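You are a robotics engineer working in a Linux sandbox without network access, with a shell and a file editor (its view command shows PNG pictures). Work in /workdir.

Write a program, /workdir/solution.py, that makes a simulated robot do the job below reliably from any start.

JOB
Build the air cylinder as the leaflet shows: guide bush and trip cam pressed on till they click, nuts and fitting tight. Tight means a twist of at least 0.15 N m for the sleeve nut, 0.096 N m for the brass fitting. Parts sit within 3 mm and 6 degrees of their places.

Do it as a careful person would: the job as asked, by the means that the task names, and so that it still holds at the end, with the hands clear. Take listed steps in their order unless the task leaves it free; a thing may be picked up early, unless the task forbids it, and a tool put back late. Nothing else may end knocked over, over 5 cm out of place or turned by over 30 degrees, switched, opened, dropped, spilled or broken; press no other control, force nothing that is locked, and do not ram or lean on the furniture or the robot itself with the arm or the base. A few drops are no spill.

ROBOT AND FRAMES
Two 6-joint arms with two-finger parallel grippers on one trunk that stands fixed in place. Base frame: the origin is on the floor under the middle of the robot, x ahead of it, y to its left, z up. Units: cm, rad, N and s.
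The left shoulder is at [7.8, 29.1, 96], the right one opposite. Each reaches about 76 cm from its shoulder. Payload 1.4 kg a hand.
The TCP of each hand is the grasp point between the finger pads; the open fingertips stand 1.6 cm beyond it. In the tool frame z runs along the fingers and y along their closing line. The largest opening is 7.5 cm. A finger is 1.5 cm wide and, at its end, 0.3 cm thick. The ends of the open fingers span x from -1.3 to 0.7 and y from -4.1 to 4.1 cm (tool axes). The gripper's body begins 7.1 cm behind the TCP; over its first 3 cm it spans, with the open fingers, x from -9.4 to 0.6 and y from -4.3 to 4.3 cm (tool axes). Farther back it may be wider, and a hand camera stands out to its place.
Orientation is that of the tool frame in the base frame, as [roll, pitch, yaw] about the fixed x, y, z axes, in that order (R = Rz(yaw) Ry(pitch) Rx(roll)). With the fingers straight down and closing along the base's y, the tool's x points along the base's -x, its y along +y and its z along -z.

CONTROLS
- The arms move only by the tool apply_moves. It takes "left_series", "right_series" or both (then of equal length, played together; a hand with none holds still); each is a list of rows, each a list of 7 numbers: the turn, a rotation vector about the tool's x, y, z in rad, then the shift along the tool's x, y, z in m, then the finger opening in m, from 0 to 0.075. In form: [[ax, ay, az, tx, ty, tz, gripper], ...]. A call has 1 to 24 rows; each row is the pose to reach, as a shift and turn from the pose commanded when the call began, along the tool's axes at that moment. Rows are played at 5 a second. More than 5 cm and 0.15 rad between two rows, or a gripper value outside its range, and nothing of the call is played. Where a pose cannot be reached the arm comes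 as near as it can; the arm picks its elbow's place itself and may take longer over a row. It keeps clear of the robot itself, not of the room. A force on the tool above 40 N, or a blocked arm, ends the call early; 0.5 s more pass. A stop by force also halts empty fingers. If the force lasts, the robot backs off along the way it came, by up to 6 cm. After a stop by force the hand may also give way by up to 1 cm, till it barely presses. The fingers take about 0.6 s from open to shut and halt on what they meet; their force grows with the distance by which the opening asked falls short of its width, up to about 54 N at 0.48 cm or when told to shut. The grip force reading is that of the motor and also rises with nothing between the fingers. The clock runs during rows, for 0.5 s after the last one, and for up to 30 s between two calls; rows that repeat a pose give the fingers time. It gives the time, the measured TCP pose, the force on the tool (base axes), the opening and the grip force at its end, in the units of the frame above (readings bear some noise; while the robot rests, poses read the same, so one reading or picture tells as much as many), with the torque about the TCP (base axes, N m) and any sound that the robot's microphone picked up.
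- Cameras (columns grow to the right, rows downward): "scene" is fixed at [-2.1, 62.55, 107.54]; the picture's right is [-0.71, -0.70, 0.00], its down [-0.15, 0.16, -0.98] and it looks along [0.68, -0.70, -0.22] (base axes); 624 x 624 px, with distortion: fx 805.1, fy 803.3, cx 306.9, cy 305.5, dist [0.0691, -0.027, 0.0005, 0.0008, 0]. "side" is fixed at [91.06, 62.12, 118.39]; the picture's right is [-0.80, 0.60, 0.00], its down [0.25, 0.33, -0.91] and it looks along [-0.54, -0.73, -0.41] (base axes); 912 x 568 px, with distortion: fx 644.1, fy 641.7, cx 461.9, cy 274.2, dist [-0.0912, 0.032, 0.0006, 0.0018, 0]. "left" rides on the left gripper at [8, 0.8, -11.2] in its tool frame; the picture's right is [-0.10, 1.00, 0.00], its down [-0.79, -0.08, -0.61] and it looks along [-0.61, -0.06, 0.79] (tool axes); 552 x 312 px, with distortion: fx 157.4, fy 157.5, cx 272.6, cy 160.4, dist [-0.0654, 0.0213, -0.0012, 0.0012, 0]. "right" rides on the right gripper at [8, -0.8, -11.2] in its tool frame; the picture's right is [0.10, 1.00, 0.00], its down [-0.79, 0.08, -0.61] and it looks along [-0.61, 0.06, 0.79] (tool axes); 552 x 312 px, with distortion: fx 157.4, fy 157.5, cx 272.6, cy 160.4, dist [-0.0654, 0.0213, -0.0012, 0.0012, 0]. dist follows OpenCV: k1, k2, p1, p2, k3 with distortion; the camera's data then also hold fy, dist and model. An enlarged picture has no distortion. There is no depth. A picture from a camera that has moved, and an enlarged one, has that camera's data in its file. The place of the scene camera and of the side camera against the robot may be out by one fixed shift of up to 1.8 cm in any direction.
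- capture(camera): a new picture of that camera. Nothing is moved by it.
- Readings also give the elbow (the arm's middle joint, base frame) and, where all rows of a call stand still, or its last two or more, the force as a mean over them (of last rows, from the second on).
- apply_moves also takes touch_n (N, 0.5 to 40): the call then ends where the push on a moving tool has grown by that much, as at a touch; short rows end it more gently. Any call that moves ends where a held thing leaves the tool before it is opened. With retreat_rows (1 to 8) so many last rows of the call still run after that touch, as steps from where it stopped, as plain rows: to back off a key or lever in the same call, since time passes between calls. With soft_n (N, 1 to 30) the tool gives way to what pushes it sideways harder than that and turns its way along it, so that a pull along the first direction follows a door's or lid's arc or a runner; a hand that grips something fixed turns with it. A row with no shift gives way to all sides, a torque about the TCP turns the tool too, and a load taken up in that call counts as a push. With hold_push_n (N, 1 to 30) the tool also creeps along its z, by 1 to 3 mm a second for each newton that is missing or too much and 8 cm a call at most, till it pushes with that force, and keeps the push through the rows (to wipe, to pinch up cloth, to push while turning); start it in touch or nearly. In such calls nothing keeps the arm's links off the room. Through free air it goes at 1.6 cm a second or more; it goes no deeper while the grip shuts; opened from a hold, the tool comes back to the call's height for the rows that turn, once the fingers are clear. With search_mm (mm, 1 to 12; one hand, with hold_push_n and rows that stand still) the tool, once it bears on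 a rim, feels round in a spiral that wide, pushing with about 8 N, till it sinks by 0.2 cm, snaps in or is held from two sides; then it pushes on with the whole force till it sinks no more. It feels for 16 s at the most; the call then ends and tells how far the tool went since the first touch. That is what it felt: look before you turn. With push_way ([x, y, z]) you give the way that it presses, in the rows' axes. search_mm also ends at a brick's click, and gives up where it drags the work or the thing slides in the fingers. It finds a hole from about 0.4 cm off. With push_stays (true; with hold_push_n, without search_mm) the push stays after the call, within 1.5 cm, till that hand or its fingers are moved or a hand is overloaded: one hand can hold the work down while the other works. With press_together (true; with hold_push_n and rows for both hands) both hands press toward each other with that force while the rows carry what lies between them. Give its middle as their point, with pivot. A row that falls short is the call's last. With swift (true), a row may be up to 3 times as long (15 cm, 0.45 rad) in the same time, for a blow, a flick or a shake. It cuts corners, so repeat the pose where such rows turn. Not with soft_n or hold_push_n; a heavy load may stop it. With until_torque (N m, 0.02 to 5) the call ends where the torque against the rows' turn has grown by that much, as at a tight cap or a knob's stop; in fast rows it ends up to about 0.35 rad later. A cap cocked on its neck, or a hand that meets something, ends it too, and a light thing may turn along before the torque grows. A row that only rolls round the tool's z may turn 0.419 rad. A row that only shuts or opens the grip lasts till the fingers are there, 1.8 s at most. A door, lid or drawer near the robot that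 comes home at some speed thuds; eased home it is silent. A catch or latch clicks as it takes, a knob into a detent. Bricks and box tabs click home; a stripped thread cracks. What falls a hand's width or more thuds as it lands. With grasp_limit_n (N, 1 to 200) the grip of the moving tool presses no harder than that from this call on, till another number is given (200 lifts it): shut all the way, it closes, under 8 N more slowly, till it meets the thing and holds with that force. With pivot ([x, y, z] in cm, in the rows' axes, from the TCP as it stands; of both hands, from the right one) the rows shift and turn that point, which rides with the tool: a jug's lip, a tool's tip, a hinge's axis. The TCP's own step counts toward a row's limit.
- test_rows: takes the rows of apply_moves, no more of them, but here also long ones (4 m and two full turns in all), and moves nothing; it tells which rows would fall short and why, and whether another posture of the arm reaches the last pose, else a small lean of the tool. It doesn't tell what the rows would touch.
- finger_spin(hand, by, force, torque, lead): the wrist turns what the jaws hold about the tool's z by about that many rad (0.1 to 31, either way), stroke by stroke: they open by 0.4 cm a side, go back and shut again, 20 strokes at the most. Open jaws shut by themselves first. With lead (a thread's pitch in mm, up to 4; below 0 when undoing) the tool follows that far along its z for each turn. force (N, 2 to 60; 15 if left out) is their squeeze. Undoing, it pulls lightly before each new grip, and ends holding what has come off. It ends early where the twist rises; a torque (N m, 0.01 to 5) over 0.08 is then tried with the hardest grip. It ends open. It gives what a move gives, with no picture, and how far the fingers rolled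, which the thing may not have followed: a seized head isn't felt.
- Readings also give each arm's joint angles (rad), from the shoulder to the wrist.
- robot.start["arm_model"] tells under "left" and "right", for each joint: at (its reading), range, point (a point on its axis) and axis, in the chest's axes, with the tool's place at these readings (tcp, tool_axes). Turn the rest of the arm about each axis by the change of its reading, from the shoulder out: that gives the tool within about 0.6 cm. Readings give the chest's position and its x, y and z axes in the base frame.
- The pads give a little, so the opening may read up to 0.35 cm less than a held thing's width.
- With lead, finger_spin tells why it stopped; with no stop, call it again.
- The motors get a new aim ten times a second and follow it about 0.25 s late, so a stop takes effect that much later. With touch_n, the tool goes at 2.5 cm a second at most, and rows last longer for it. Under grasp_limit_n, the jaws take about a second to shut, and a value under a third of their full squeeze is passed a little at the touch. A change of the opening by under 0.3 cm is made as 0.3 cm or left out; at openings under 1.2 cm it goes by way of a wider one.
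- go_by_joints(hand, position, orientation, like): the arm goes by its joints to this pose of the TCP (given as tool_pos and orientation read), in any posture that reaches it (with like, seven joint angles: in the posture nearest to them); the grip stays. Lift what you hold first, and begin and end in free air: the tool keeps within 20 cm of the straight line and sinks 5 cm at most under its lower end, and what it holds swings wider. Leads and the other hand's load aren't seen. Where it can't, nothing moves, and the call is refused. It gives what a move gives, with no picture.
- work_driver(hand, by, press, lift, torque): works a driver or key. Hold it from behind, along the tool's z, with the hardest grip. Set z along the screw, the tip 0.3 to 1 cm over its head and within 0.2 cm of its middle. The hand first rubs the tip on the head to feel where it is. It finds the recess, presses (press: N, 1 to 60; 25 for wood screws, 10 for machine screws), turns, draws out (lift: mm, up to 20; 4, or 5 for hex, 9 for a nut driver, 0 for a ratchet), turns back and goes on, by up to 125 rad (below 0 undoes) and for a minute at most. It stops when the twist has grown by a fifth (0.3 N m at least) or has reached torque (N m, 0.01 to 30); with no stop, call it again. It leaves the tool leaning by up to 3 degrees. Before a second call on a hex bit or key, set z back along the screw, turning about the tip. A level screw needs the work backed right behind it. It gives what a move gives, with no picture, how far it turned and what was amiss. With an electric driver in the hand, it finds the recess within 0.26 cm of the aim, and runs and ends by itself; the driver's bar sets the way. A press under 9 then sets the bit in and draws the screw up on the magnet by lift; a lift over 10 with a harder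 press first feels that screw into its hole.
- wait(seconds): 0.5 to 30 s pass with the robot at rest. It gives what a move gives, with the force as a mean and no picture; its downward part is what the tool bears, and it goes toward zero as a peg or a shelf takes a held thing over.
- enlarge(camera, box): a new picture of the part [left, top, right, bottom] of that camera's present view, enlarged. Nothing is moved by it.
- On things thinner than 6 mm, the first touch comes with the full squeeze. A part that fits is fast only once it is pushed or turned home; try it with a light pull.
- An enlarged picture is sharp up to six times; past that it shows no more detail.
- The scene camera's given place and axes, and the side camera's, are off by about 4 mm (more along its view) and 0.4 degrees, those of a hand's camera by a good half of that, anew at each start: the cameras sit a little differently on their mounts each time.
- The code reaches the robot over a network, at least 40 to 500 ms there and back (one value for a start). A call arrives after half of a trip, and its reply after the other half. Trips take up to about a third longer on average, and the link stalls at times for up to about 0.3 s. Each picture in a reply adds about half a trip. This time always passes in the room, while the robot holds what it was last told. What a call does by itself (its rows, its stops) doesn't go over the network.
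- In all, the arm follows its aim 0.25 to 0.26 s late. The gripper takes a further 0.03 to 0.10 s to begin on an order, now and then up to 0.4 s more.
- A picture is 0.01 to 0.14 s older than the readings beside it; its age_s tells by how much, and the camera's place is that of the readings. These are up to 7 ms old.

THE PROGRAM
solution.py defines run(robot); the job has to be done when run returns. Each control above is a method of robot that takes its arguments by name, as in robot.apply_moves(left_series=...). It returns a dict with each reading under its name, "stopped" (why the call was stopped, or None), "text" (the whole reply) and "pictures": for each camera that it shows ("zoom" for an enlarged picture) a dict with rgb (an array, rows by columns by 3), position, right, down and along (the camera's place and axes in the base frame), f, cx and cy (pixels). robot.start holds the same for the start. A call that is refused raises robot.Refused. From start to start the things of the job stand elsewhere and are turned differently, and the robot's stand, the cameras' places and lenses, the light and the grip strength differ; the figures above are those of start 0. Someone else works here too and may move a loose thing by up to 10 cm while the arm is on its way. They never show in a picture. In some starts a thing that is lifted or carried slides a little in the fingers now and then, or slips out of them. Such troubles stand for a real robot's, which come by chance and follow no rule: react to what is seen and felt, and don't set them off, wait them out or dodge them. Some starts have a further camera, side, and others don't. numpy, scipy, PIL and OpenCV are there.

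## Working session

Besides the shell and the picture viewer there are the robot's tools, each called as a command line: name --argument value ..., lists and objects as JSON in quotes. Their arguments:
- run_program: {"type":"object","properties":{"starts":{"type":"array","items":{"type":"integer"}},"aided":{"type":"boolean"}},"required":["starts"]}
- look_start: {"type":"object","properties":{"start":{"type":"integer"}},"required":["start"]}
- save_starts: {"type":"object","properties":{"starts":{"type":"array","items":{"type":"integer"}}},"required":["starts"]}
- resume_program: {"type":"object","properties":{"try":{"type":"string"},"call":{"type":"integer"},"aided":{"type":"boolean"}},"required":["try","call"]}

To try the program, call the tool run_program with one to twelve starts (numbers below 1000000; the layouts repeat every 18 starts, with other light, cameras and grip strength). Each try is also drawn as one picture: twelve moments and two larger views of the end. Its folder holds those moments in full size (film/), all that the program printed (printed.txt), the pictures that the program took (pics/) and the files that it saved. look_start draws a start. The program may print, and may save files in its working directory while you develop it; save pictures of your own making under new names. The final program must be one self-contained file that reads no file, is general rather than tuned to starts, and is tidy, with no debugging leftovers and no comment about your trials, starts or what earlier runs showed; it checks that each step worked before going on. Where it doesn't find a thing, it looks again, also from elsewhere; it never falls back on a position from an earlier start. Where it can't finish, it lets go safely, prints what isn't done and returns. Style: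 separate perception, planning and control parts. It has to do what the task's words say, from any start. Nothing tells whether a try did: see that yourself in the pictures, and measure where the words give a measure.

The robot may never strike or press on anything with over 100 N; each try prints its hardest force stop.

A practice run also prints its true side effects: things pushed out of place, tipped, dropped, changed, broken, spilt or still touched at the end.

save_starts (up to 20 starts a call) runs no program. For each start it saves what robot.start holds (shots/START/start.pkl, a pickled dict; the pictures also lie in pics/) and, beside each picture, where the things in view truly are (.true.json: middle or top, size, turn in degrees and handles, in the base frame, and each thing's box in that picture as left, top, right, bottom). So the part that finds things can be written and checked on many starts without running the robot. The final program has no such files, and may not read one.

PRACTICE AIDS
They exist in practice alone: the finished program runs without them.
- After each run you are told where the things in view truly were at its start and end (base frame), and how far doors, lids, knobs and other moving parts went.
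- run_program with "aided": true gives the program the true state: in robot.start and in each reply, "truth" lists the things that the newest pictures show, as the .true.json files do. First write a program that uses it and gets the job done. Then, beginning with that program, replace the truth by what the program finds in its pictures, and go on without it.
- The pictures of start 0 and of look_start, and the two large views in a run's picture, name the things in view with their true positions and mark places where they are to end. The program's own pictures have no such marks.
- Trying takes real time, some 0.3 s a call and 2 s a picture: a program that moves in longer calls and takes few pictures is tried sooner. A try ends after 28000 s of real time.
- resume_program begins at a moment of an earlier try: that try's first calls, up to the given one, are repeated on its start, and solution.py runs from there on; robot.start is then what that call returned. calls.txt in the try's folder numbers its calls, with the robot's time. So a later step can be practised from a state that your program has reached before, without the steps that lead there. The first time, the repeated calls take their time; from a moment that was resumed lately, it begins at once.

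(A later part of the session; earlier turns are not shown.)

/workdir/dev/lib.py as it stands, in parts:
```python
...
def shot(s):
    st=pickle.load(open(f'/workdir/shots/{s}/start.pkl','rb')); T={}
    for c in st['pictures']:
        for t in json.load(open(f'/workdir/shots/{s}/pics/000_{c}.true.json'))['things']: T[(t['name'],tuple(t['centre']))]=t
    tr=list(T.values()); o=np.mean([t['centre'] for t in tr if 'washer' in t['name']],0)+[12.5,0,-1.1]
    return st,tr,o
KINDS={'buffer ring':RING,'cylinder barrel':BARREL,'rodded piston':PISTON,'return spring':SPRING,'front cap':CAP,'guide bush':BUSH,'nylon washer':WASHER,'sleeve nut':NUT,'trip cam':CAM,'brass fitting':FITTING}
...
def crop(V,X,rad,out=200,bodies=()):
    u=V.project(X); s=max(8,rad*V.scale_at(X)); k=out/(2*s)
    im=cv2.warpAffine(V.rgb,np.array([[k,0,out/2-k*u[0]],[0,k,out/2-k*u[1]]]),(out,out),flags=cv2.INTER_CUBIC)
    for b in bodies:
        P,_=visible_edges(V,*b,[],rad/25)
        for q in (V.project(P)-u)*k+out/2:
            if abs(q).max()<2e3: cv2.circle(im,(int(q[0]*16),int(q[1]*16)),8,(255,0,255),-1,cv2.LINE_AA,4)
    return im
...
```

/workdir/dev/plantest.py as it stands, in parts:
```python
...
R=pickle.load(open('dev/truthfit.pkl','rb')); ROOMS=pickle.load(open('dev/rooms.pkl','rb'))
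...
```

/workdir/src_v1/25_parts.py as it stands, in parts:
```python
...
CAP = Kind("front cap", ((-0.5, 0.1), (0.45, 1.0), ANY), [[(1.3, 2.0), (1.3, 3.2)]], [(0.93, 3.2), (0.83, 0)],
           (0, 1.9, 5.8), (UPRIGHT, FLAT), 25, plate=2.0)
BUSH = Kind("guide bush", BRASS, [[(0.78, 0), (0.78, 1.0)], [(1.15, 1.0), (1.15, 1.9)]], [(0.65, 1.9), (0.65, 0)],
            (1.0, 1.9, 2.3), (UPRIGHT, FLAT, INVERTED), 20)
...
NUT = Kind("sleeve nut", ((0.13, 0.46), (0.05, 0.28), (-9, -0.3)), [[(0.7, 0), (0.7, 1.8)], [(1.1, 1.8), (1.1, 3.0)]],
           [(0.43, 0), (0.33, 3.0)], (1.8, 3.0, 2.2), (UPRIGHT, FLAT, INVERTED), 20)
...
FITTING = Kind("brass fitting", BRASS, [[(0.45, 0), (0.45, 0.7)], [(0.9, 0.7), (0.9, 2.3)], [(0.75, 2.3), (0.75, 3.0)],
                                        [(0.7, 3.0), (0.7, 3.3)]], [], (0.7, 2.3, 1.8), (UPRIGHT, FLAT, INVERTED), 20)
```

```bash
sleep 20; grep -n "NONE\|NO STROKE\|GRAZE" /tmp/bash_jobs.1000/2743c27a7132/stdout | python3 -c "
import sys
for l in sys.stdin:
    p=l.strip().split(', '); print(p[0][:14], [x for x in p if 'NO' in x or 'GRAZE' in x])
"; cut -c1-90 /tmp/bash_jobs.1000/2743c27a7132/stdout; cat /tmp/bash_jobs.1000/2743c27a7132/stderr
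```

```text
2:2 x54 54s ri ['nut NONE <2.0 lt40>']
7:6 x54 46s ri ['fitt 0.4x2 t40 GRAZE <1.0 rt59>']
12:11 x54 40s  ['cap NONE']
13:13 x59 38s  ['bush 2.4x2 t90 GRAZE <press l t90 l90 r6 c1.6>', 'fitt 0.6x2 t49 GRAZE <0.8 rt59>']
14:12 x54 51s  ['fitt 1.3x2 t59 GRAZE <1.0 rt59>']
17:15 x44 86s  ['bush 3.0x2 t80 GRAZE <press l t19 l-20 r6 c1.4>']
0 x59 33s ring 5.6x2 t62 d1.5, barr 3.3 t50 d2.9, pist 0.3 t59, spri 4.4 t59 d2.2, cap 0.7
2 x54 54s ring 5.2x2 t42 d0.9, barr 3.6x2 t40 d2.9, pist 0.1 t40, spri 2.4 t40 d1.5, cap 0
1 x39 88s ring 2.3 t47 d0.9, barr 1.9 t20 d1.5, pist 0.0 t20, spri 2.8 t29 d2.9, cap 0.1x2
4 x49 66s ring 5.5x2 t62 d1.5, barr 2.7 t29 d2.9, pist 2.7x2 t90, spri 2.4 t40 d1.5, cap 0
3 x39 106s ring 4.8x2 t47 d0.9, barr 1.9 t20 d1.5, pist 0.0 t20, spri 2.7 t70 d2.2, cap 0.
5 x39 85s ring 4.8x2 t47 d0.9, barr 1.9 t20 d1.5, pist 0.1 t40, spri 2.0 t20 d2.2, cap 0.7
6 x54 46s ring 5.7x2 t62 d1.5, barr 3.3 t50 d2.9, pist 0.2 t50, spri 2.9 t50 d2.2, cap 0.7
8 x49 57s ring 5.2x2 t47 d0.9, barr 2.7 t29 d2.9, pist 2.4x3 t80, spri 2.9 t50 d2.2, cap 0
7 x44 71s ring 4.8x2 t47 d0.9, barr 2.7 t29 d2.9, pist 0.1 t40, spri 2.8 t29 d2.9, cap 0.1
9 x49 56s ring 5.0x2 t44 d0.9, barr 2.6 t40 d2.9, pist 0.1 t40, spri 2.8 t29 d2.9, cap 0.4
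10 x44 77s ring 5.9x3 t42 d0.9, barr 2.7 t29 d2.9, pist 0.1 t29, spri 2.2 t20 d2.2, cap 0.
11 x54 40s ring 6.0x2 t62 d1.5, barr 2.6 t40 d2.9, pist 0.2 t50, spri 2.4 t40 d1.5, cap NO
13 x59 38s ring 5.0x2 t47 d0.9, barr 3.8 t50 d2.9, pist 0.3 t59, spri 2.4 t40 d1.5, cap 0.
12 x54 51s ring 5.6x2 t62 d1.5, barr 2.7 t40 d2.9, pist 0.1 t40, spri 2.4 t40 d1.5, cap 0.
14 x44 46s ring 3.0 t65 d1.5, barr 3.3 t50 d2.9, pist 0.0 t20, spri 2.0 t20 d2.2, cap 0.7 
16 x54 42s ring 6.2x3 t62 d1.5, barr 2.6 t40 d2.9, pist 0.1 t40, spri 2.4 t40 d1.5, cap 0.
15 x44 86s ring 4.7x2 t42 d0.6, barr 2.4 t20 d2.9, pist 0.0 t20, spri 2.8 t29 d2.9, cap 0.
17 x44 61s ring 4.8x2 t47 d0.9, barr 1.9 t20 d1.5, pist 0.1 t29, spri 2.0 t20 d2.2, cap 0.

real	9m40.832s
user	18m7.001s
sys	0m5.043s
```

```bash
cd /workdir && cat > /tmp/t1.py <<'EOF'
import sys; sys.argv=['x']
exec(open('dev/plantest.py').read().split("if __name__")[0])
for s,kind in ((20,NUT),(29,CAP),(24,FITTING),(30,FITTING),(31,FITTING),(31,BUSH),(33,BUSH)):
    st,tr,o=shot(s%18)
    print(s%18,kind.name,o,[(r[1][:3,3].round(2).tolist(),r[1][:3,2].round(2).tolist()) for r in R[s] if KINDS[r[0]] is kind], 'tray',ROOMS[s][1][:3,3].round(1),'leaflet',ROOMS[s][2][:3,3].round(1), ROOMS[s][2][:3,0].round(2))
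    if kind is CAP: print([(r[0],r[1][:3,3].round(1).tolist()) for r in R[s]], [r[1][:3,0] for r in R[s] if KINDS[r[0]] is kind])
EOF
export OMP_NUM_THREADS=1 OPENBLAS_NUM_THREADS=1; python /tmp/t1.py; python - <<'EOF'
from PIL import Image
ims=[Image.open(f'/workdir/shots/{s}/pics/000_side.png').convert('RGB').crop((130,130,830,520)) for s in (2,11)]
W=Image.new('RGB',(1400,390))
for i,im in enumerate(ims): W.paste(im,(700*i,0))
W.save('/tmp/a.png')
EOF
```

```text
2 sleeve nut [54.1  6.  74.8] [([-5.72, -19.36, 1.07], [-0.2, 0.98, 0.0]), ([-16.46, 1.14, 1.06], [-0.03, 1.0, -0.01]), ([12.73, 6.83, 1.07], [-0.37, 0.93, -0.0]), ([-8.19, -5.81, 1.07], [-0.22, -0.98, -0.01])] tray [ 2.8 32.5  0.2] leaflet [16.7  1.8  0.3] [ 1.   -0.01 -0.01]
11 front cap [54.1 -4.  74.8] [([9.5, 4.41, 1.59], [0.0, -0.0, 1.0])] tray [ 2.9 32.9  0. ] leaflet [18.5 -2.7 -0.1] [1.   0.04 0.  ]
[('buffer ring', [-9.1, 26.7, 0.5]), ('cylinder barrel', [-5.9, 16.7, 4.2]), ('rodded piston', [6.1, 14.5, 6.3]), ('return spring', [-17.6, 19.8, 3.0]), ('front cap', [9.5, 4.4, 1.6]), ('nylon washer', [-12.5, 7.8, 1.1]), ('nylon washer', [-12.5, 2.6, 1.1]), ('nylon washer', [-12.5, -2.6, 1.1]), ('nylon washer', [-12.5, -7.8, 1.1]), ('guide bush', [7.0, 23.1, 0.9]), ('sleeve nut', [-16.5, 6.3, 1.1]), ('sleeve nut', [-18.1, -17.0, 1.1]), ('sleeve nut', [-22.3, -0.5, 0.7]), ('sleeve nut', [7.0, -13.4, 1.1]), ('trip cam', [-18.1, -9.4, 1.2]), ('brass fitting', [3.1, -18.5, 0.9])] [array([ 0.996,  0.084, -0.004])]
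6 brass fitting [54.1 -4.  74.8] [([-7.91, 0.11, 0.84], [0.59, 0.8, 0.02])] tray [ 3.  32.9 -0. ] leaflet [19.9 -2.1  0.2] [ 1.   -0.04 -0.01]
12 brass fitting [54.1  1.  74.8] [([-7.31, 6.29, 0.85], [-0.11, 0.99, 0.01])] tray [ 3.  32.9  0.1] leaflet [18.4 -2.9  0.2] [ 1.   -0.02 -0.01]
13 brass fitting [ 59.1 -14.   74.8] [([11.05, -12.59, 0.87], [0.5, -0.87, -0.02])] tray [ 3.  32.9  0. ] leaflet [19.5 -4.1  0.2] [ 0.98  0.18 -0.01]
13 guide bush [ 59.1 -14.   74.8] [([-23.74, 23.81, 0.08], [-0.01, -0.08, -1.0])] tray [ 3.  32.9  0. ] leaflet [19.5 -4.1  0.2] [ 0.98  0.18 -0.01]
15 guide bush [44.1  1.  74.8] [([-0.29, 30.43, 0.09], [-0.02, -0.1, -0.99])] tray [ 3.  32.9  0. ] leaflet [20.2 -2.3  0.2] [ 0.99  0.15 -0.01]
```

View /tmp/a.png

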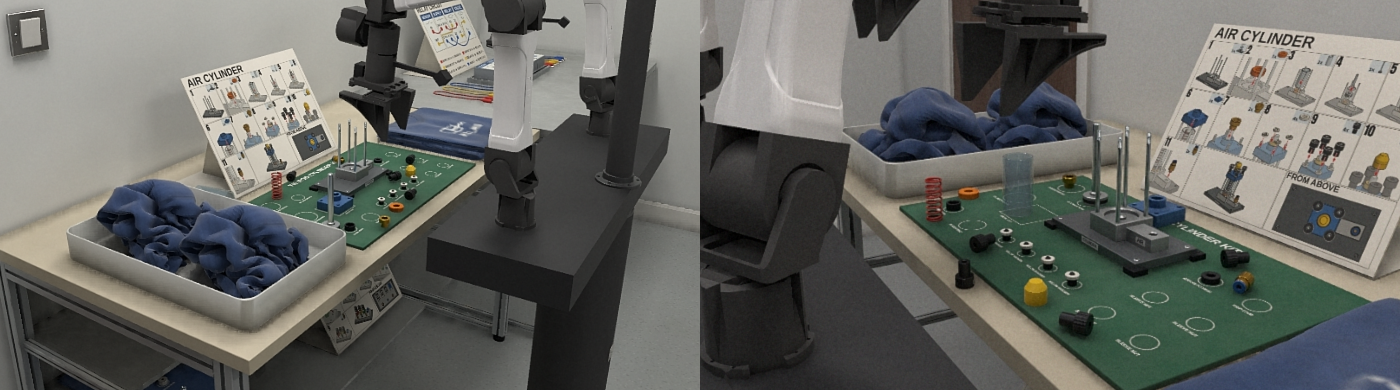

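```bash
cd /workdir; wc -l src/*.py; cat src/00_head.py src/10_geometry.py src/20_kit.py src/25_parts.py src/27_hand.py src/28_job.py
```

```text
    17 src/00_head.py
   239 src/10_geometry.py
    65 src/20_kit.py
    76 src/25_parts.py
    40 src/27_hand.py
    38 src/28_job.py
   262 src/30_vision.py
    85 src/35_fitting.py
   203 src/37_finding.py
    23 src/38_room.py
    68 src/39_scene.py
   156 src/50_kinematics.py
   134 src/55_paths.py
    41 src/58_viewpoints.py
   265 src/60_grasps.py
    64 src/62_turning.py
   143 src/70_arm.py
   128 src/75_eyes.py
    70 src/80_survey.py
    89 src/85_handling.py
    43 src/90_job.py
  2249 total
"""Builds the tie-rod air cylinder of the leaflet.

Lengths are in cm and angles in rad. Unless a name says otherwise, poses are 4 x 4 matrices in
the kit frame: its origin is on the mat under the cylinder's axis, z points up, and the air
port lies toward -y.
"""
import copy
import functools
import itertools

import cv2
import numpy as np
from scipy.ndimage import gaussian_filter1d
from scipy.sparse.csgraph import dijkstra
from scipy.spatial import ConvexHull
from scipy.spatial.transform import Rotation


# =============================================================================================
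# Geometry
# =============================================================================================

X_AXIS, Y_AXIS, Z_AXIS = np.eye(3)
FLIP = np.diag([1.0, -1, -1, 1])


def norm(v):
    return float(np.sqrt(np.dot(v, v)))


def unit(v):
    v = np.asarray(v, float)
    return v / (np.linalg.norm(v, axis=-1, keepdims=True) + 1e-12)


def cross_matrix(v):
    return np.array([[0, -v[2], v[1]], [v[2], 0, -v[0]], [-v[1], v[0], 0]])


def cross(a, b):
    return cross_matrix(a) @ b


def rotation(vector):
    """Rotation matrix of a rotation vector."""
    return cv2.Rodrigues(np.asarray(vector, float))[0]


def rotation_vector(matrix):
    return Rotation.from_matrix(matrix).as_rotvec()


def angle_between(a, b):
    return float(np.arctan2(norm(cross(a, b)), np.dot(a, b)))


def swing(a, b):
    """The least rotation that takes direction a to direction b."""
    axis = cross(a, b)
    if norm(axis) < 1e-9:
        axis = cross(a, X_AXIS if abs(a[0]) < 0.9 else Y_AXIS)
    return rotation(unit(axis) * angle_between(a, b))


def heading(azimuth):
    return np.array([np.cos(azimuth), np.sin(azimuth), 0.0])


def frame(position=(0, 0, 0), axes=None):
    pose = np.eye(4)
    pose[:3, 3] = position
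    if axes is not None:
        pose[:3, :3] = axes
    return pose


def inverse(pose):
    return frame(-pose[:3, :3].T @ pose[:3, 3], pose[:3, :3].T)


def transform(pose, points):
    return np.asarray(points, float) @ pose[:3, :3].T + pose[:3, 3]


def shifted(pose, shift):
    return frame(pose[:3, 3] + shift, pose[:3, :3])


def turned(pose, matrix, about):
    return frame(about + matrix @ (pose[:3, 3] - about), matrix @ pose[:3, :3])


def moved(pose, motion):
    """A pose after a shift (motion[:3]) and a turn about its own origin (motion[3:])."""
    return frame(pose[:3, 3] + motion[:3], rotation(motion[3:]) @ pose[:3, :3])


def difference(pose, origin):
    """The motion that takes origin to pose."""
    return np.r_[pose[:3, 3] - origin[:3, 3], rotation_vector(pose[:3, :3] @ origin[:3, :3].T)]


def line_of_poses(start, goal, step, turn_step):
    """Poses from start (left out) to goal, at most step and turn_step apart."""
    motion = difference(goal, start)
    count = max(1, int(np.ceil(max(norm(motion[:3]) / step, norm(motion[3:]) / turn_step))))
    return [moved(start, motion * i / count) for i in range(1, count + 1)]


def circle_points(radius, count):
    angles = (np.arange(count) + 0.5) * 2 * np.pi / count
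    return radius * np.stack([np.cos(angles), np.sin(angles), np.zeros(count)], 1)


def grid(xs, ys, zs=(0,)):
    return np.array(list(itertools.product(xs, ys, zs)), float)


def cloud(points):
    """Points as columns of four numbers, for fast tests against planes."""
    return np.c_[points, np.ones(len(points))].T.astype(np.float32)


def placed(pose, clouds):
    return [(pose.astype(np.float32) @ centres, radius) for centres, radius in clouds]


class Hull:
    """A convex solid."""

    def __init__(self, corners):
        hull = ConvexHull(corners)
        self.corners = hull.points[hull.vertices]
        self.triangles = hull.points[hull.simplices]
        planes = hull.equations[np.unique(hull.equations.round(4) + 0.0, axis=0, return_index=True)[1]]
        self.normals, self.offsets = planes[:, :3], planes[:, 3]
        self.centre = (self.corners.min(0) + self.corners.max(0)) / 2
        self.radius = float(np.linalg.norm(self.corners - self.centre, axis=1).max())

    def distance(self, points):
        """Signed distance of points: exact over the faces, a little short round the edges."""
        return (points @ self.normals.T + self.offsets).max(-1)

    def hides(self, points, eye, slack):
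        """Which points the solid, shrunk by slack, hides from the eye."""
        at_eye = self.normals @ eye + self.offsets + slack
        nearness = -(self.normals / np.where(np.abs(at_eye) < 1e-9, 1e-9, at_eye)[:, None]) @ (points - eye).T
        return nearness[at_eye > 0].min(0, initial=np.inf) > nearness[at_eye <= 0].max(0, initial=1.0)


class Shape:
    """A rigid body made of convex solids, with the edges that a camera sees on it."""

    def __init__(self):
        self.hulls, self.rims, self.walls, self.lines = [], [], [], []
        self.balls = np.zeros((0, 4))

    def add_hull(self, corners):
        hull = Hull(np.array(corners, float))
        self.hulls.append(hull)
        self.balls = np.vstack([self.balls, [*hull.centre, hull.radius]])
        return self

    def add_box(self, xs, ys, zs, edges=True, bevel=0.0):
        """A box; bevel cuts its top edges."""
        def square(z, inset):
            (x0, x1), (y0, y1) = (xs[0] + inset, xs[1] - inset), (ys[0] + inset, ys[1] - inset)
            return [(x0, y0, z), (x1, y0, z), (x1, y1, z), (x0, y1, z)]
        levels = [square(zs[0], 0), square(zs[1] - bevel, 0)] + ([square(zs[1], bevel)] if bevel else [])
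        self.add_hull(sum(levels, []))
        if edges:
            self.lines += [(level[i], level[i - 1]) for level in levels for i in range(4)]
            self.lines += list(zip(levels[0], levels[1]))
        return self

    def add_round(self, profile, at=(0, 0), edges=True, sides=16):
        """A convex solid of revolution about z, from (radius, height) pairs going upward."""
        self.add_hull(np.vstack([circle_points(r, sides) + [*at, z] for r, z in profile]))
        if edges:
            self.add_rims(profile, at)
            self.walls += [(*at, *low, *high) for low, high in zip(profile, profile[1:])
                           if high[1] - low[1] > 0.25]
        return self

    def add_limb(self, start, end, radius):
        """A rod with blunt ends."""
        ball = radius * unit([way for way in itertools.product((-1, 0, 1), repeat=3) if np.count_nonzero(way) % 2])
        return self.add_hull(np.vstack([start + 1.1 * ball, end + 1.1 * ball]))

    def add_rims(self, rims, at=(0, 0)):
        self.rims += [(*at, r, z) for r, z in rims]
        return self

    def edge_points(self, eye, spacing):
        """Points and tangents along the edges and along the outline seen from the eye."""
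        points, tangents = [np.zeros((0, 3))], [np.zeros((0, 3))]
        for x, y, r, z in self.rims:
            ring = circle_points(1.0, max(12, int(2 * np.pi * r / spacing)))
            points.append(ring * r + [x, y, z])
            tangents.append(ring[:, [1, 0, 2]] * [-1, 1, 0])
        lines = list(self.lines)
        for x, y, r0, z0, r1, z1 in self.walls:
            way = eye - [x, y, z0]
            cosine = (r0 + (r1 - r0) / (z1 - z0) * way[2]) / (np.hypot(way[0], way[1]) + 1e-9)
            if abs(cosine) < 1:
                for side in (-1, 1):
                    out = heading(np.arctan2(way[1], way[0]) + side * np.arccos(cosine))
                    lines.append((out * r0 + [x, y, z0], out * r1 + [x, y, z1]))
        for a, b in lines:
            a, way = np.asarray(a, float), np.subtract(b, a, dtype=float)
            count = max(2, int(norm(way) / spacing))
            points.append(a + way * ((np.arange(count) + 0.5) / count)[:, None])
            tangents.append(np.tile(unit(way), (count, 1)))
        return np.vstack(points), np.vstack(tangents)

    def skin(self, spacing):
        """Points spread over the surface, with those that stand out farthest among them."""
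        points = []
        for a, b, c in np.vstack([hull.triangles for hull in self.hulls]):
            count = int(2 * max(norm(b - a), norm(c - a)) / spacing) + 1
            u, v = np.triu_indices(count + 1)
            points.append(a + np.outer(u, b - a) / count + np.outer(count - v, c - a) / count)
        points = np.vstack(points)
        points = points[np.argsort(-np.linalg.norm(points - points.mean(0), axis=1))]
        return points[np.unique(np.floor(points / spacing + 0.31), axis=0, return_index=True)[1]]

    def distance(self, points):
        return np.min([hull.distance(points) for hull in self.hulls], 0)

    def hulls_between(self, eye, centre, radius):
        """The solids that may stand between the eye and a ball."""
        ways, line = self.balls[:, :3] - eye, centre - eye
        gaps = ways - np.clip(ways @ line / (line @ line + 1e-9), 0, 1)[:, None] * line
        return [self.hulls[i] for i in np.flatnonzero((gaps * gaps).sum(1) < (self.balls[:, 3] + radius) ** 2)]


def hidden_by(bodies, points, eye, slack=0.012):
    """Which points any of the bodies, given as (shape, pose) and shrunk by slack, hides from the eye."""
    hidden = np.zeros(len(points), bool)
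    if not len(points):
        return hidden
    low, high = points.min(0), points.max(0)
    centre, radius = (low + high) / 2, norm(high - low) / 2 + abs(slack)
    for shape, pose in bodies:
        axes, origin = pose[:3, :3], pose[:3, 3]
        own_eye = (eye - origin) @ axes
        hulls = shape.hulls_between(own_eye, (centre - origin) @ axes, radius)
        if hulls:
            own = (points - origin) @ axes
            rays = unit(own - own_eye)
            for hull in hulls:
                way = hull.centre - own_eye
                near = np.flatnonzero((way @ way - (rays @ way) ** 2 < (hull.radius + abs(slack)) ** 2) & ~hidden)
                if len(near):
                    hidden[near] = hull.hides(own[near], own_eye, slack)
    return hidden

# =============================================================================================
# The kit: dimensions of the mat, the fixture and the parts
# =============================================================================================

MAT_X, MAT_Y, TABLE_Z, TABLE_FRONT = (-20.0, 13.0), (-28.0, 28.0), -0.8, -23.8
WASHER_PEGS, PEG_TOP = [(-12.5, y) for y in (7.8, 2.6, -2.6, -7.8)], 0.9
BUSH_HOLDER, FITTING_HOLDER = (-13.5, 22.5), (1.5, -15.0)
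PRINTED_CIRCLES = ([(7, 22.5, 2.145), (5, 15, 1.475), (-2.5, 22.5, 2.47), (*BUSH_HOLDER, 1.42),
                    (-14, 15, 1.872), (*FITTING_HOLDER, 1.365), (1.5, -22, 1.475)]
                   + [(x, y, 1.365) for x in (-6.5, -13.5) for y in (-15, -22)]
                   + [(x, y, 1.075) for x, y in WASHER_PEGS])
PRINTED_SQUARE, PRINT_Z, PRINT_WIDTH = (-5.0, 15.0, 3.172), 0.02, 0.11
TIE_RODS = [(x, y) for x in (2.2, -2.2) for y in (2.2, -2.2)]
PLATE, TIE_ROD_TOP, BLOCK_TOP, RECESS_FLOOR = (4.7, 9.1, 1.42), 14.7, 3.8, 3.2
PORT, PORT_TOP = (0.0, -6.4), 3.14


def printed_pattern():
    pattern = Shape()
    pattern.rims = [(x, y, r, PRINT_Z) for x, y, r in PRINTED_CIRCLES]
    x, y, half = PRINTED_SQUARE
    corners = [(x + a * half, y + b * half, PRINT_Z) for a, b in ((-1, -1), (1, -1), (1, 1), (-1, 1))]
    pattern.lines = [(corners[i], corners[i - 1]) for i in range(4)]
    return pattern


def fixture_shape():
    """The base with its tie rods, and the pegs and holders that stand on the mat."""
    shape = Shape().add_box((-4.7, 4.7), (-9.1, 9.1), (0, 1.42), edges=False)
    shape.add_box((-2.9, 2.9), (-2.9, 2.9), (1.42, BLOCK_TOP), bevel=0.1).add_rims([(2.39, BLOCK_TOP)])
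    shape.add_box((-1.4, 1.4), (-7.8, -2.9), (1.42, PORT_TOP)).add_rims([(0.56, PORT_TOP)], PORT)
    for at in TIE_RODS:
        shape.add_round([(0.29, BLOCK_TOP), (0.29, TIE_ROD_TOP - 0.14), (0.17, TIE_ROD_TOP)], at, sides=10)
    for x, y in itertools.product((-1, 1), repeat=2):
        shape.add_box(sorted((3.4 * x, 5.7 * x)), sorted((7.9 * y, 10.1 * y)), (0, 1.0), edges=False)
    for at in WASHER_PEGS:
        shape.add_round([(0.56, 0), (0.56, PEG_TOP)], at, sides=10)
        shape.add_round([(0.29, PEG_TOP), (0.29, 1.55)], at, edges=False, sides=6)
    shape.add_round([(1.15, 0), (1.15, 1.0)], BUSH_HOLDER)
    shape.add_round([(1.05, 0), (1.05, 0.75)], FITTING_HOLDER)
    return shape


def tray_shape():
    """The tray with its heap of cloths; the origin is at the middle of the wall that faces the mat."""
    tray = Shape().add_box((-22.6, 22.6), (0, 30), (TABLE_Z, 5.2), edges=False)
    tray.add_hull([(x, y, 5.2) for x in (-22, 22) for y in (2.5, 29)] + [(x, y, 15) for x in (-18, 18) for y in (10, 25)])
    tray.lines = [((-20, y, 5.2), (20, y, 5.2)) for y in (0, 30)] + [((x, 3, 5.2), (x, 27, 5.2)) for x in (-22.6, 22.6)]
    return tray


def leaflet_shape():
    """The leaflet on its stand; the origin is at the middle of its lower edge."""
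    corners = [(0, -21, -0.5), (0, 21, -0.5), (14.5, 21, 25.7), (14.5, -21, 25.7)]
    leaflet = Shape().add_hull(corners + [(x, y, TABLE_Z) for x in (0, 17) for y in (-21, 21)])
    leaflet.lines = [(corners[i], corners[i - 1]) for i in range(4)]
    return leaflet


PATTERN, FIXTURE, TRAY, LEAFLET = printed_pattern(), fixture_shape(), tray_shape(), leaflet_shape()
MAT = Shape().add_box(MAT_X, MAT_Y, (TABLE_Z, 0))
TABLE = Shape().add_box((TABLE_FRONT, 45), (-65, 68), (-4, TABLE_Z), edges=False)
SHIRTS = Shape().add_box((-22, 15), (-61, -30), (TABLE_Z, 3.6), edges=False)
TRUNK = Shape().add_box((-7, 16.3), (-43, 43), (79.4, 85.7)).add_box((-6, 5), (-5, 5), (85.7, 170), edges=False)


GREY = np.array([0.38, 0.19, 0.42])


class Kind:
    """One sort of part, as it sits in the cylinder: z points up and the origin is at half its height.

    tint holds the ranges of its colour, as tint_of gives it. solids are profiles of (radius, height
    over the foot), and rims are further circles to be seen on it. band (low, high, width) is where
    it is gripped, with a force of squeeze. rests are the tilts from upright at which it lies still
    on a flat top. A reversible part fits either way up.
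    """

    SPINS = np.radians(np.arange(0, 360, 15))

    def __init__(self, name, tint, solids, rims, band, rests, squeeze, reversible=False, plate=None, slender=False, clarity=0.55,
                 leans=np.arange(-180, 180, 10)):
        self.name, self.tint, self.rests = name, np.array(tint, np.float32), rests
        self.squeeze, self.reversible, self.round, self.clarity = squeeze, reversible, plate is None, clarity
        self.grey = bool(((self.tint[:, 0] < GREY) & (GREY < self.tint[:, 1] + 0.1)).all())
        self.height = solids[-1][-1][1]
        half = self.height / 2
        self.band, self.width = (band[0] - half, band[1] - half), band[2]
        self.leans = np.radians(leans)
        self.spins = self.SPINS if self.round else self.SPINS[::6]
        self.shape = Shape().add_rims([(r, z - half) for r, z in rims])
        for profile in solids:
            self.shape.add_round([(r, z - half) for r, z in profile])
        if plate:
            self.shape.add_box((-self.width / 2, self.width / 2), (-self.width / 2, self.width / 2),
                               (-half, plate - half), bevel=0.1)
            for at in TIE_RODS:
                self.shape.add_rims([(0.41, plate - half), (0.35, -half)], at)
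        self.corners = np.vstack([hull.corners for hull in self.shape.hulls])
        self.radius = float(np.linalg.norm(self.corners, axis=1).max())
        self.clouds = [(cloud(self.shape.skin(0.35)), 0.0)]
        self.heart, self.bulk = np.zeros(3), self.shape
        if slender:
            self.heart, self.bulk = Z_AXIS * (0.6 - half), Shape()
            for profile in solids[:2]:
                self.bulk.add_round([(r, z - 0.6) for r, z in profile])
        probes = np.random.default_rng(0).uniform(-1, 1, (6000, 3)) * (np.abs(self.corners).max(0) + 1.2)
        depth = self.bulk.distance(probes)
        self.core = probes[depth < -0.1][:60] + self.heart
        self.shell = probes[(depth > 0.5) & (depth < 1.1)][:60] + self.heart

    def standing(self, x, y, foot):
        return frame((x, y, foot + self.height / 2))


UPRIGHT, FLAT, INVERTED = 0.0, np.pi / 2, np.pi
ANY, BRASS = (-9, 9), ((0.15, 0.75), (-9, -0.3), (-9, 9))
RING = Kind("buffer ring", ((0.74, 1.4), (-1.6, -0.3), ANY), [[(1.5, 0), (1.6, 0.1), (1.6, 0.9), (1.5, 1.0)]],
            [(0.75, 1.0), (0.75, 0)], (0.1, 0.9, 3.2), (UPRIGHT,), 5, reversible=True,
            leans=np.arange(-90, 90, 2.5))
BARREL = Kind("barrel", ((0.08, 0.33), (0.11, 0.28), (-0.45, 0.45)), [[(2.2, 0), (2.2, 8.4)]],
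              [(1.97, 8.4), (1.97, 0)], (0.1, 8.3, 4.4), (UPRIGHT, FLAT), 15, reversible=True, clarity=0.41)
PISTON = Kind("piston", ((0.08, 0.44), (0.11, 0.26), ANY),
              [[(1.85, 0), (1.85, 0.3), (1.85, 0.9), (1.85, 1.2)], [(0.825, 1.2), (0.825, 1.7)],
               [(0.58, 1.7), (0.58, 12.22), (0.4, 12.4)]], [], (4.0, 12.2, 1.16), (UPRIGHT, FLAT + 0.115), 30,
              slender=True)
SPRING = Kind("spring", ((0.6, 9), (-0.15, 0.3), ANY), [[(1.2, 0), (1.2, 5.9)]], [], (0.1, 5.8, 2.4),
              (UPRIGHT, FLAT), 10, reversible=True, clarity=0.48)
CAP = Kind("front cap", ((-0.5, 0.1), (0.45, 1.0), ANY), [[(1.3, 2.0), (1.3, 3.2)]], [(0.93, 3.2), (0.83, 0)],
           (0, 1.9, 5.8), (UPRIGHT, FLAT), 25, plate=2.0)
BUSH = Kind("guide bush", BRASS, [[(0.78, 0), (0.78, 1.0)], [(1.15, 1.0), (1.15, 1.9)]], [(0.65, 1.9), (0.65, 0)],
            (1.0, 1.9, 2.3), (UPRIGHT, FLAT, INVERTED), 20)
WASHER = Kind("washer", ((0.3, 0.45), (0.12, 0.24), (0.4, 9)), [[(0.8, 0), (0.8, 0.4)]], [(0.36, 0.4), (0.36, 0)],
              (0, 0.4, 1.6), (UPRIGHT,), 15, reversible=True)
NUT = Kind("sleeve nut", ((0.13, 0.46), (0.05, 0.28), (-9, -0.3)), [[(0.7, 0), (0.7, 1.8)], [(1.1, 1.8), (1.1, 3.0)]],
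           [(0.43, 0), (0.33, 3.0)], (1.8, 3.0, 2.2), (UPRIGHT, FLAT, INVERTED), 20)
CAM = Kind("trip cam", ((0.44, 0.66), (-9, -0.55), (-0.3, 9)), [[(1.2, 0), (1.2, 1.6), (0.7, 2.4)]], [(0.75, 0)],
           (0, 1.6, 2.4), (UPRIGHT, FLAT), 20)
FITTING = Kind("brass fitting", BRASS, [[(0.45, 0), (0.45, 0.7)], [(0.9, 0.7), (0.9, 2.3)], [(0.75, 2.3), (0.75, 3.0)],
                                        [(0.7, 3.0), (0.7, 3.3)]], [], (0.7, 2.3, 1.8), (UPRIGHT, FLAT, INVERTED), 20)


# The hand in its tool frame. A finger's section is (z, back x, front x, inner y, outer y), with y
# counted outward from the pad.
FINGER_SECTIONS = [(1.6, -0.6, 0.49, 0.0, 0.29), (0.0, -2.03, 0.5, 0.01, 0.57), (-1.12, -3.04, 0.5, 0.09, 0.77),
                   (-2.3, -4.09, 0.5, 0.15, 1.26), (-3.7, -5.9, 0.55, 0.22, 2.0), (-4.9, -9.3, 0.6, 0.28, 2.65),
                   (-6.7, -9.3, 0.6, 0.3, 2.7)]
FINGERTIP, FULL_OPENING = 1.6, 7.5


def finger_shape(side):
    """A finger, with the edges that make its outline for the hand's own camera."""
    finger = Shape()
    levels = [[(back, side * inner, z), (front, side * outer, z), (front, side * inner, z), (back, side * outer, z)]
              for z, back, front, inner, outer in FINGER_SECTIONS]
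    for low, high in zip(levels, levels[1:]):
        finger.add_hull(low + high)
    finger.lines = [(low[i], high[i]) for low, high in zip(levels[:3], levels[1:]) for i in (0, 1)]
    finger.lines += [(levels[0][2], levels[0][0]), (levels[0][2], levels[0][1])]
    return finger


def palm_shape():
    palm = Shape().add_box((-9.4, 0.6), (-4.3, 4.3), (-8.4, -6.2), edges=False)
    palm.add_box((-9.3, -7.0), (-1.5, 1.5), (-10.8, -8.4), edges=False)
    return palm.add_round([(2.9, -19.2), (2.9, -8.4)], (-4.4, 0), edges=False, sides=10)


def camera_arm_shape(offset):
    """The hand's camera on its stalk, offset along the closing line."""
    stalk = Shape().add_box((-1.5, 7.5), sorted((-0.5 * offset, 1.7 * offset)), (-12.9, -11.7), edges=False)
    return stalk.add_hull([(x, offset + y, z) for y in (-1.3, 1.3)
                           for x, z in ((8.1, -13.8), (10.3, -12.2), (9.1, -10.4), (7.0, -11.9))])


FINGERS, PALM = {side: finger_shape(side) for side in (-1, 1)}, palm_shape()


def finger_bodies(pose, opening):
    return [(finger, pose @ frame((0, side * opening / 2, 0))) for side, finger in FINGERS.items()]


class Place:
    """Where a part belongs in the cylinder.

    foot is the height of its lower end there. On its way down that end first meets something at the
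    height mouth (a part of the kind guide, or the fixture), and below caught it can no longer miss.
    Let go from up to drop higher, it comes to rest travel above its place; from there it is screwed
    to a twist (N m) or else pressed till it clicks. slack is how far off it may be seen: sideways,
    in height and in tilt.
    """

    def __init__(self, kind, at, foot, mouth, guide=None, caught=None, drop=0.0, travel=0.0, twist=None,
                 slack=(0.25, 0.2, 0.1)):
        self.kind, self.guide, self.drop, self.travel, self.twist = kind, guide, drop, travel, twist
        self.pose, self.rest = kind.standing(*at, foot), kind.standing(*at, foot + travel)
        self.depth = mouth - foot - travel
        self.caught = self.depth - (min(0.35, self.depth / 2) if caught is None else mouth - caught)
        self.slack = np.array(slack)

    def misfit(self, pose):
        """How far a pose is from those in which the part rests or sits here, in units of the slack."""
        shift = pose[:3, 3] - self.pose[:3, 3]
        tilt = np.arccos(np.clip(abs(pose[2, 2]) if self.kind.reversible else pose[2, 2], -1, 1))
        return max(np.array([norm(shift[:2]), max(shift[2] - self.travel, -shift[2]), tilt]) / self.slack)


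AXIS, CAP_TOP, PISTON_TOP, PITCH = (0.0, 0.0), 13.2, 16.6, 0.1
PLACES = [Place(RING, AXIS, RECESS_FLOOR, BLOCK_TOP, drop=3.6),
          Place(BARREL, AXIS, RECESS_FLOOR, BLOCK_TOP, drop=2.9, slack=(0.3, 0.25, 0.06)),
          Place(PISTON, AXIS, 4.2, 11.6, guide=BARREL, slack=(0.45, 0.3, 0.07)),
          Place(SPRING, AXIS, 5.6, PISTON_TOP, guide=PISTON, drop=3.6, slack=(0.9, 0.8, 0.4)),
          Place(CAP, AXIS, 11.2, PISTON_TOP, caught=TIE_ROD_TOP - 0.4, drop=0.3, slack=(0.25, 0.25, 0.06)),
          Place(BUSH, AXIS, 13.42, PISTON_TOP, guide=PISTON, travel=0.1, slack=(0.25, 0.3, 0.12)),
          *[Place(WASHER, at, CAP_TOP, TIE_ROD_TOP, drop=0.6, slack=(0.25, 0.25, 0.2)) for at in TIE_RODS],
          *[Place(NUT, at, 13.57, TIE_ROD_TOP, travel=0.63, twist=0.15, slack=(0.3, 0.22, 0.14)) for at in TIE_RODS],
          Place(CAM, AXIS, 15.6, PISTON_TOP, guide=BUSH, travel=0.1, slack=(0.3, 0.3, 0.12)),
          Place(FITTING, PORT, 2.5, PORT_TOP, travel=0.3, twist=0.096, slack=(0.3, 0.22, 0.14))]
```

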